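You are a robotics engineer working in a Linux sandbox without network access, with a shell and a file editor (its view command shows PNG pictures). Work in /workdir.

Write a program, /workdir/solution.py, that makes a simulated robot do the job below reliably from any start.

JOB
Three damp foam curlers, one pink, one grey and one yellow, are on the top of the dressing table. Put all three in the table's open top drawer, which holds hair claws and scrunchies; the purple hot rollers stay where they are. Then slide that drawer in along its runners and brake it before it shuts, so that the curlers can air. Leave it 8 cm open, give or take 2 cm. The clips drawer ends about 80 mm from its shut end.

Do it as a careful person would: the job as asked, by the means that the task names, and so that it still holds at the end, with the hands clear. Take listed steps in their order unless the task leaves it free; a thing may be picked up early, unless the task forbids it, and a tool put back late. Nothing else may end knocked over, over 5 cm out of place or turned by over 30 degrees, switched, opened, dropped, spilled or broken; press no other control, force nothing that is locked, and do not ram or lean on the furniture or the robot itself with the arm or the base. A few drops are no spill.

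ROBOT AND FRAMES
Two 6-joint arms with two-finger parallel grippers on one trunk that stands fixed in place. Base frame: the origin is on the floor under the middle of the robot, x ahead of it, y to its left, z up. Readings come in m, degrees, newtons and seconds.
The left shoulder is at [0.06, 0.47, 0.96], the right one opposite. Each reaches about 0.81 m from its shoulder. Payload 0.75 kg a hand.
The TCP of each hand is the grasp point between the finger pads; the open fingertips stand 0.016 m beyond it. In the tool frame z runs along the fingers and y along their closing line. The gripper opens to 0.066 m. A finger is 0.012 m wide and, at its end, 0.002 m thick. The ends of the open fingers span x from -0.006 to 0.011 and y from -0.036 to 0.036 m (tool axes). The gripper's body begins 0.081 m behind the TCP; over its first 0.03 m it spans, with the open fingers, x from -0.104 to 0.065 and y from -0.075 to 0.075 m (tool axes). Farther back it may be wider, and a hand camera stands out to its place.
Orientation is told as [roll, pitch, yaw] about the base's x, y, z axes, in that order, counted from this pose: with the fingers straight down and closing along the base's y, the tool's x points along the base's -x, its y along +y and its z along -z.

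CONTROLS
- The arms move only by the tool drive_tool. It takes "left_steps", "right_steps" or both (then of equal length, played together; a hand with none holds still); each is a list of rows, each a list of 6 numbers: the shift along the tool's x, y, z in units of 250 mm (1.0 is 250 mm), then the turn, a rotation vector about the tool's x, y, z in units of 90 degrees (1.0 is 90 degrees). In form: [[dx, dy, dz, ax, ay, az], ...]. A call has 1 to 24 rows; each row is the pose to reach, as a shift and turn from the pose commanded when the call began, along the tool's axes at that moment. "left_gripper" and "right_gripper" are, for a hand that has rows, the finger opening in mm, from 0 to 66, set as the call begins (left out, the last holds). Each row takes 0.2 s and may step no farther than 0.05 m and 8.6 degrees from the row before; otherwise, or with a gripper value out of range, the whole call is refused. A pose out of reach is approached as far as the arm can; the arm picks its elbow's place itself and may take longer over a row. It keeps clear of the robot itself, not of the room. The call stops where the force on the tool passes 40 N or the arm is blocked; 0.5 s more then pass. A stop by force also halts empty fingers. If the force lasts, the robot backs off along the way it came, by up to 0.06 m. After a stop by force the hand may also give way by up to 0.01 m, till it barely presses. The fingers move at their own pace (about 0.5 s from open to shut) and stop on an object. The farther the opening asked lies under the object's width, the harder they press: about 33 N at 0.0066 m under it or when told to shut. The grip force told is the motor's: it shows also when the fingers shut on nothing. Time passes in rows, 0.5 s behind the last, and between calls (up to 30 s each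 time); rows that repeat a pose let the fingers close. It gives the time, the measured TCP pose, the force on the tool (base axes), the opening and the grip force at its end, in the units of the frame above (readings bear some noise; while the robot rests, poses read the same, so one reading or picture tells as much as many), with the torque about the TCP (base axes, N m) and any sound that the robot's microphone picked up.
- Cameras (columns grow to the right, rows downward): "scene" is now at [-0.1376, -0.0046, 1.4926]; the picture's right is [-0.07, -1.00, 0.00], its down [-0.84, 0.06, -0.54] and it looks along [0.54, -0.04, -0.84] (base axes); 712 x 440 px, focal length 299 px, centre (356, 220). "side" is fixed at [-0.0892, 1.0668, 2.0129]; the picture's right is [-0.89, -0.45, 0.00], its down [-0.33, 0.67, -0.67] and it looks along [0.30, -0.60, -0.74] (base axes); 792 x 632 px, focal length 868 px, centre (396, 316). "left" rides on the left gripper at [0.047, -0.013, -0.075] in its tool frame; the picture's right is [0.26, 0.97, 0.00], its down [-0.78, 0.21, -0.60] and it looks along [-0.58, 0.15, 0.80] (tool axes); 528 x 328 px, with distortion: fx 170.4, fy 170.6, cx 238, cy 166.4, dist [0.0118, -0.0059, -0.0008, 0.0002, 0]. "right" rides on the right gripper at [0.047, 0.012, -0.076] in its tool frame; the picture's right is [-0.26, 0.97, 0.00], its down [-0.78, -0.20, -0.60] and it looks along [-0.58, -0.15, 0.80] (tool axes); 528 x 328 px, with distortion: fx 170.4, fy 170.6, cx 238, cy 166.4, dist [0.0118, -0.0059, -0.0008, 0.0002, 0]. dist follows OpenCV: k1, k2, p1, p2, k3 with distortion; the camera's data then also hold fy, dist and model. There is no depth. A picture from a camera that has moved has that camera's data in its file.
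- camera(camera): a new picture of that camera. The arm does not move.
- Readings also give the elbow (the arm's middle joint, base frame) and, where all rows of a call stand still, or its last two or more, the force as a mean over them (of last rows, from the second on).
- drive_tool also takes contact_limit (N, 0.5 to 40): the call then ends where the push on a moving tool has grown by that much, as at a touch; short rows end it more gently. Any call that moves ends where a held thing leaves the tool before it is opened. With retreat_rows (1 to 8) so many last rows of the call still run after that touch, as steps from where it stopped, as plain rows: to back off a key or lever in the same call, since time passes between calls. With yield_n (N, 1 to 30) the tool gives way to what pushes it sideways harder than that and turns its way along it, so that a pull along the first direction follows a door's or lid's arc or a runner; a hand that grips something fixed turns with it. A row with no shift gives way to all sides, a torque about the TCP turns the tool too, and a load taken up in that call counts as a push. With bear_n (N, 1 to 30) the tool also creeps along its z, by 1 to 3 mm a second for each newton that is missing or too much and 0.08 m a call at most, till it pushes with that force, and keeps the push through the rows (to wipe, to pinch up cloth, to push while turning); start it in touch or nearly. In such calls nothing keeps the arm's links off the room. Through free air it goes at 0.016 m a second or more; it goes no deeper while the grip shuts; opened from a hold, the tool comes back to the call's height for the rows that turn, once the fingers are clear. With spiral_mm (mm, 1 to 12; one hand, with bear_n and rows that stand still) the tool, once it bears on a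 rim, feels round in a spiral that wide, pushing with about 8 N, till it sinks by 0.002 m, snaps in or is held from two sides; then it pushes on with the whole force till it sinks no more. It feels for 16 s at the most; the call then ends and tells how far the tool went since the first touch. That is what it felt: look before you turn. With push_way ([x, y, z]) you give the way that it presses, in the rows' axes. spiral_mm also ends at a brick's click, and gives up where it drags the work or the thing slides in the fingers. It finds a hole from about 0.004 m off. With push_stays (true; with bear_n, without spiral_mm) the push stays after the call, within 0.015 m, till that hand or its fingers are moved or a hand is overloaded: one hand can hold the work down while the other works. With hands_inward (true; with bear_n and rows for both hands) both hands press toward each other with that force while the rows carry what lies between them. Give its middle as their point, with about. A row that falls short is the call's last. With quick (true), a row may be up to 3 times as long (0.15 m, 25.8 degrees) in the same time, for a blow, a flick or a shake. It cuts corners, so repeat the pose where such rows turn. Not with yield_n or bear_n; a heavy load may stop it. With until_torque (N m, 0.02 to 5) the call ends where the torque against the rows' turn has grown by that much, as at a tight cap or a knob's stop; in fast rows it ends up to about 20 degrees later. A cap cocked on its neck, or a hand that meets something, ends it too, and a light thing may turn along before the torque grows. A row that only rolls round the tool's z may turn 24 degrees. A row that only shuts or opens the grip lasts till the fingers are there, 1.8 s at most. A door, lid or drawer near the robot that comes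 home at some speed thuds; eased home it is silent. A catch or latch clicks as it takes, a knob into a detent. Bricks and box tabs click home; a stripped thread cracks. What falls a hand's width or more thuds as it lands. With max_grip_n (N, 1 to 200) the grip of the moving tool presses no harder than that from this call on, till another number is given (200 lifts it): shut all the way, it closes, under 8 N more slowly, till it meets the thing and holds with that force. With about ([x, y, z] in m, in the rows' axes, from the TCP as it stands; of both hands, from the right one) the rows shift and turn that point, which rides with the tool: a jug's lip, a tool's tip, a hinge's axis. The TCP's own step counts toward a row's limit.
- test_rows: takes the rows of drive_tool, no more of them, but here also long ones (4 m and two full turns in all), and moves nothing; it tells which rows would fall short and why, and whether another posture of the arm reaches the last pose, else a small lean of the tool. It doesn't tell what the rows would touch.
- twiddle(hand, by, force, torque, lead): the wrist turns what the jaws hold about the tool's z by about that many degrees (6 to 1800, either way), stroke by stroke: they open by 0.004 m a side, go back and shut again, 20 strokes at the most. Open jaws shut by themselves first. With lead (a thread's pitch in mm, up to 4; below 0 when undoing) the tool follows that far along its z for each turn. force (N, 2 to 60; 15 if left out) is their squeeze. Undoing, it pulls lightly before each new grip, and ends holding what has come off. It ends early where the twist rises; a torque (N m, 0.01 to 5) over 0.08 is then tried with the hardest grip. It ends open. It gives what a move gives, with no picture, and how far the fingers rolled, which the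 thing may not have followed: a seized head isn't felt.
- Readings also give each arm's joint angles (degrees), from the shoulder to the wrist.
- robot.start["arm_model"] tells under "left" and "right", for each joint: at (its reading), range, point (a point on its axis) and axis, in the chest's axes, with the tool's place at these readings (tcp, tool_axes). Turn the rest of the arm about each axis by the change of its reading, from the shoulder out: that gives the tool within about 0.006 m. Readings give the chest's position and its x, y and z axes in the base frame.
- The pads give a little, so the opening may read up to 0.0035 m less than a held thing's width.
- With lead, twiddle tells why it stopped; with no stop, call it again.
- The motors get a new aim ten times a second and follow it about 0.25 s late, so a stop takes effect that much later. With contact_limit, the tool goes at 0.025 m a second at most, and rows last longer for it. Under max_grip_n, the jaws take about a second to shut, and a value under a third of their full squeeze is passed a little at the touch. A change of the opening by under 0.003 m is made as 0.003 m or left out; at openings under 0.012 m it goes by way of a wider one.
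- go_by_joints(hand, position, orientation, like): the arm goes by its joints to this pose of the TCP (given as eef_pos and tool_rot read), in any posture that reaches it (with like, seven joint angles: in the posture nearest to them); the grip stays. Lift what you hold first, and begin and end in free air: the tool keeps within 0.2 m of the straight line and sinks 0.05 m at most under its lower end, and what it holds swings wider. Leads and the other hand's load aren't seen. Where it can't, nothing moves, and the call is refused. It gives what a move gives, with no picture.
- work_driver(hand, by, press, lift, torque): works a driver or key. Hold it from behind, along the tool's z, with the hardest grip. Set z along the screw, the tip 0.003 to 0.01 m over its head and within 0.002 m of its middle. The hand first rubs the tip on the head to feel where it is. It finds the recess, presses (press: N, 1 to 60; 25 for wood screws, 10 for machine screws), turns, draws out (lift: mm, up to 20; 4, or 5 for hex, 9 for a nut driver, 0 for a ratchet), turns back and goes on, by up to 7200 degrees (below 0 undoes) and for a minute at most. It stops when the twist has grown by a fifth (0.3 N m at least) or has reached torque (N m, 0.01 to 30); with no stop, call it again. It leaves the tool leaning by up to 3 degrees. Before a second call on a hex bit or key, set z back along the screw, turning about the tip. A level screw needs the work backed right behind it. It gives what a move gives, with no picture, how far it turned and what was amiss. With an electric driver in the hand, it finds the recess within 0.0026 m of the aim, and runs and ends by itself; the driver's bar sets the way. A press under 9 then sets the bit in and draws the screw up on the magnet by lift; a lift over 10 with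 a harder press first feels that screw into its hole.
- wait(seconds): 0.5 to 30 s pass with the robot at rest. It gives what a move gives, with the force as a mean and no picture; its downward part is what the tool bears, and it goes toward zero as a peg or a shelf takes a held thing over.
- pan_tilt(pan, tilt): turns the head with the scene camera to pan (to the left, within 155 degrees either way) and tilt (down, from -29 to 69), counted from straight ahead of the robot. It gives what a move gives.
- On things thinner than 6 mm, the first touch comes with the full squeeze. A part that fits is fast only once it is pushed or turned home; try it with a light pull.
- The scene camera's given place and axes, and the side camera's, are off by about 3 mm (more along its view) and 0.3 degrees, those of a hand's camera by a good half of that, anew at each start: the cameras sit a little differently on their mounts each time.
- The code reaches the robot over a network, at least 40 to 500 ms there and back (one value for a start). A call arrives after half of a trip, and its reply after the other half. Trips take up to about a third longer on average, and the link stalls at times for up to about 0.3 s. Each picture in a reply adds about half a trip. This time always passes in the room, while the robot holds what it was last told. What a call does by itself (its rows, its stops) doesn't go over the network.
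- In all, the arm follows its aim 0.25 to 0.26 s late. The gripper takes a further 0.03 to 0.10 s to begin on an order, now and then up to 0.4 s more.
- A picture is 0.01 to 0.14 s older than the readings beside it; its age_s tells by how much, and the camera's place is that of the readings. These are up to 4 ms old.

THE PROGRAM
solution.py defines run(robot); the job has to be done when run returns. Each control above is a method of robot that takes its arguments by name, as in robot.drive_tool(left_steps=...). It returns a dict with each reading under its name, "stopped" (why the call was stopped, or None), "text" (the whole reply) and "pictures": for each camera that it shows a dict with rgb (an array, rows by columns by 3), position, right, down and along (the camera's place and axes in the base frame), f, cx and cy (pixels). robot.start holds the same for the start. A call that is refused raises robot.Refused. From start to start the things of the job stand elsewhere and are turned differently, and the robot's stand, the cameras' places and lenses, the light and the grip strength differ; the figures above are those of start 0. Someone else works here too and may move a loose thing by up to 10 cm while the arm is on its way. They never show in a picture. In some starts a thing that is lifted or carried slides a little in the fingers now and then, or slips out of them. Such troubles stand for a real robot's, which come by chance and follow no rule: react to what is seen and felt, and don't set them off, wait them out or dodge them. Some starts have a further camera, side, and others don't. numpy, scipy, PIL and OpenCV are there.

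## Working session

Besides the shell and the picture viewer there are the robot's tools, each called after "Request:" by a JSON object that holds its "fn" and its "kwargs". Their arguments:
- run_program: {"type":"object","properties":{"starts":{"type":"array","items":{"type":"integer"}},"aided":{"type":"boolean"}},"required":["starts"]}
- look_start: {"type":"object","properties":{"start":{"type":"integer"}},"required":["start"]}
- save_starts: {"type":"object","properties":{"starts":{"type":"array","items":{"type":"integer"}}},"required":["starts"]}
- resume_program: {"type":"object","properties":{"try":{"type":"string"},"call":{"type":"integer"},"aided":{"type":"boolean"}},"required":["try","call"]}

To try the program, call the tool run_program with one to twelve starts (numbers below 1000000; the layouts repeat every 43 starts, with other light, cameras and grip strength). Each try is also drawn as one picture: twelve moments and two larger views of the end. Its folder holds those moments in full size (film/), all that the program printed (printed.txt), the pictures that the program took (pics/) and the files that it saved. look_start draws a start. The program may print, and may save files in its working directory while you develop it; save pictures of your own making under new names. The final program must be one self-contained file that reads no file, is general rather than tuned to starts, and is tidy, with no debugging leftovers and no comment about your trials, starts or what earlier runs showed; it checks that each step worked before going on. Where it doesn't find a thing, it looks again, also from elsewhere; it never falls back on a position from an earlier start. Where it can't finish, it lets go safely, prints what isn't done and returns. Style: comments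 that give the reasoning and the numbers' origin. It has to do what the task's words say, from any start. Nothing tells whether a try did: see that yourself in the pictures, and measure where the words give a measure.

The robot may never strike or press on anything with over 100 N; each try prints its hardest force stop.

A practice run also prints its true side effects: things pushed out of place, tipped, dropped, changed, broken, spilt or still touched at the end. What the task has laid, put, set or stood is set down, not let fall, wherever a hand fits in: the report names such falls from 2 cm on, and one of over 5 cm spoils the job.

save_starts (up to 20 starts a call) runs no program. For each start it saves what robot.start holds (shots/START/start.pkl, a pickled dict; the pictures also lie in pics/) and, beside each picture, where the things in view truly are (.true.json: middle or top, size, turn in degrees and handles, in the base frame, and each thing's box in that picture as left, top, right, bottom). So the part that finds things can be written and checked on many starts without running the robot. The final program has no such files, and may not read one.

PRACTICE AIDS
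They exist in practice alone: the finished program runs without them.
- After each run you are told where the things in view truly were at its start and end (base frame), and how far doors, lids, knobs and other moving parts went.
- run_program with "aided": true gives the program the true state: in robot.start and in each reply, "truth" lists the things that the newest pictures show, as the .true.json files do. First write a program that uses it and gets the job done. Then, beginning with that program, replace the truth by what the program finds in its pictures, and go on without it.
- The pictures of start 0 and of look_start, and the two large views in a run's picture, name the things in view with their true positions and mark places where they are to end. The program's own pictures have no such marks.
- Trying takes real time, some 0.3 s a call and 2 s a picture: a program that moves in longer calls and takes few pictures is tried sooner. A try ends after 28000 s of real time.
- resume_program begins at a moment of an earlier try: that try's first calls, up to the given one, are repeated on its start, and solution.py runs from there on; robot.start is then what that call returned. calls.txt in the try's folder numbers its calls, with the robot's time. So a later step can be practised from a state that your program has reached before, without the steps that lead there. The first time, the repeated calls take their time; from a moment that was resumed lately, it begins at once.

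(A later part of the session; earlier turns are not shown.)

View /workdir/dev/v/a.png

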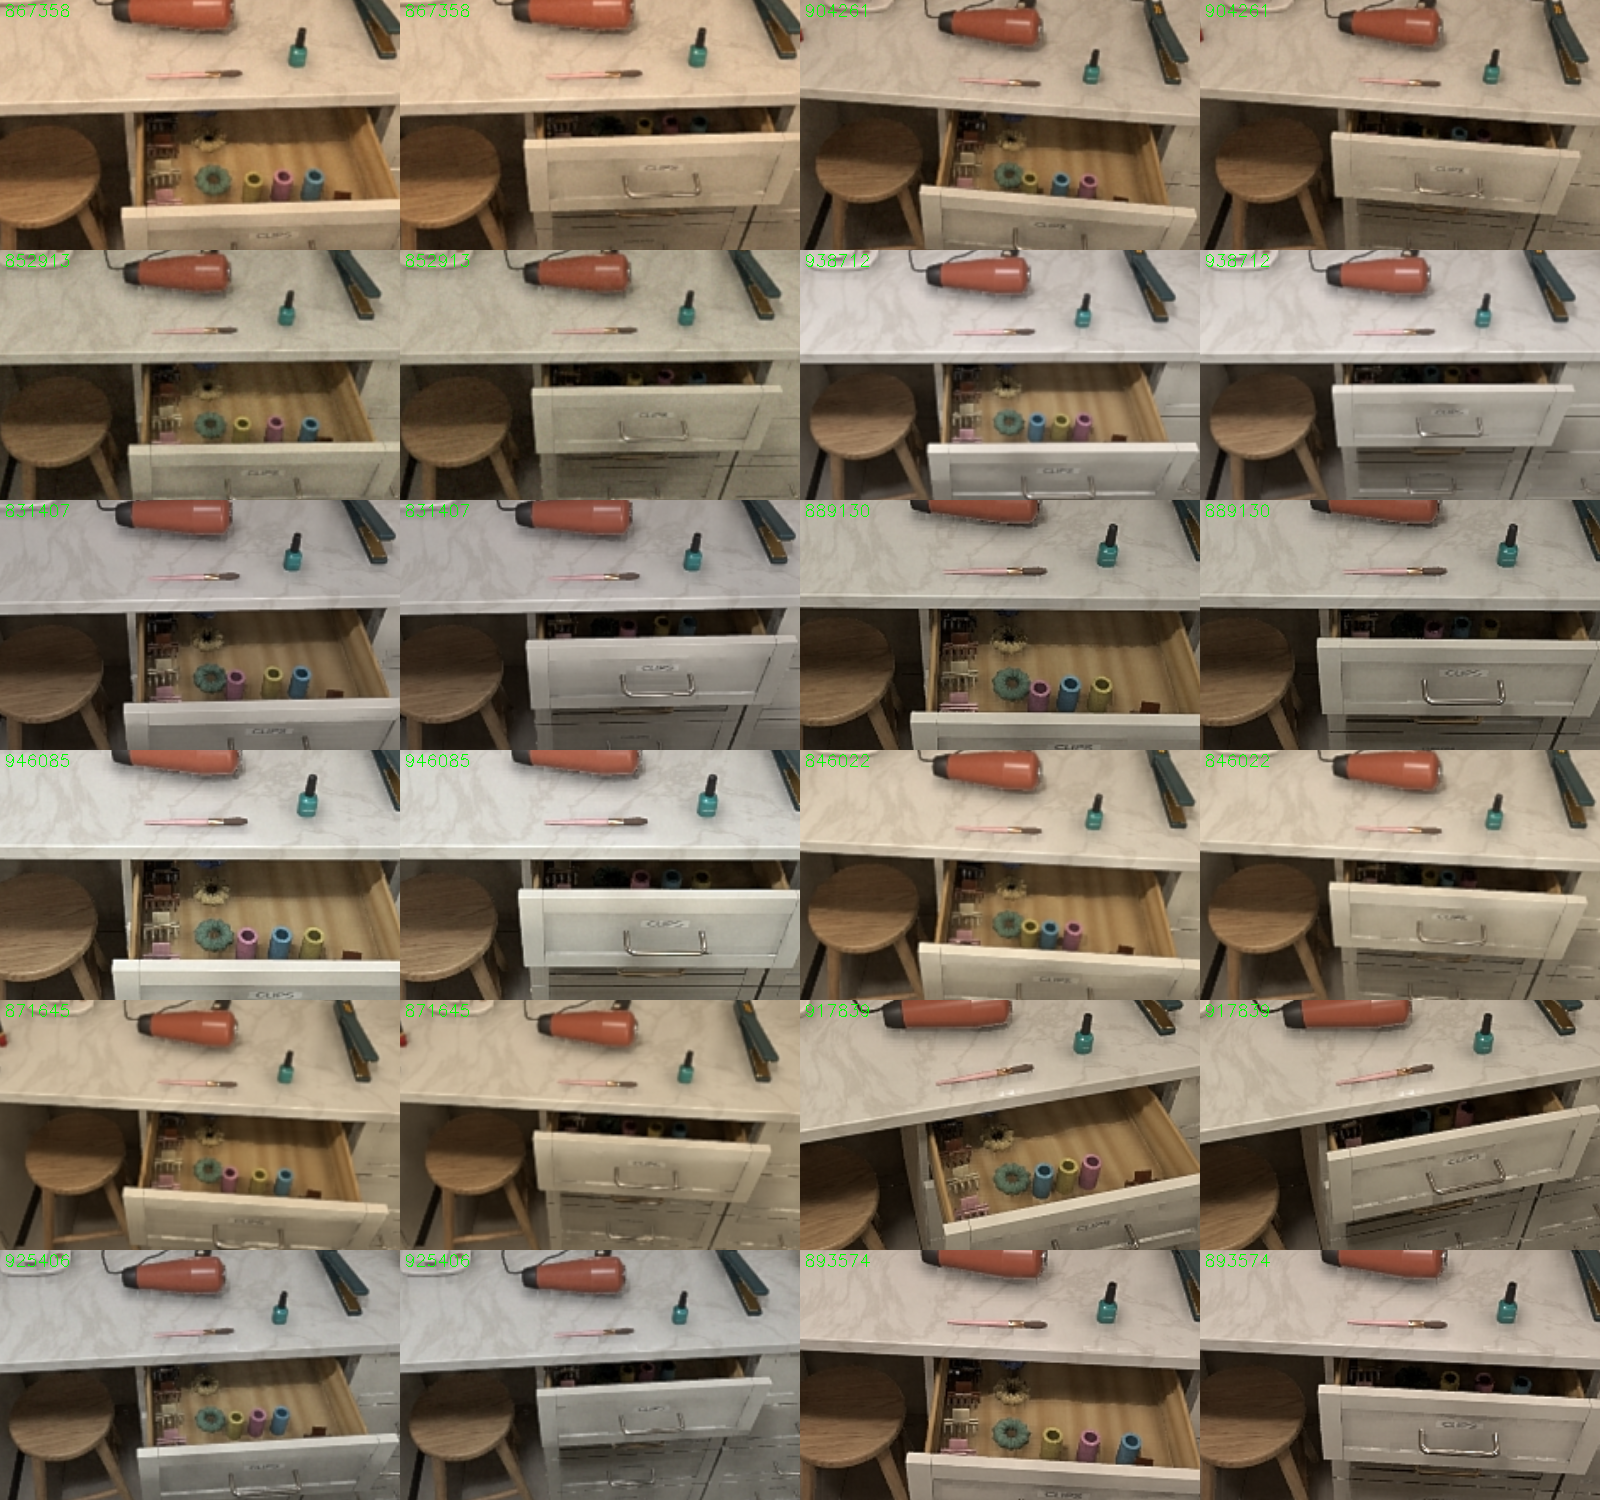

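```bash
cd /workdir && cmp solution.py runs/052_start946085/solution.py && echo "solution.py is the tested file" && python3 -m py_compile solution.py && wc -l solution.py; grep -nE "open\(|pickle|truth|imwrite" solution.py; ls runs | tail -1; cat runs/052_*/printed.txt | sort | uniq -c
```

```text
solution.py is the tested file
1362 solution.py
052_start946085
      3 Done: the curlers are in the drawer, 77 mm open.
      2 Done: the curlers are in the drawer, 78 mm open.
      2 Done: the curlers are in the drawer, 80 mm open.
      1 Done: the curlers are in the drawer, 81 mm open.
      3 Done: the curlers are in the drawer, 82 mm open.
      1 Done: the curlers are in the drawer, 83 mm open.
      1 Trying again: the grey curler is not before the left hand.
      1 Trying again: the pink curler is not before the left hand.
      1 Trying again: the yellow curler is not before the left hand.
```

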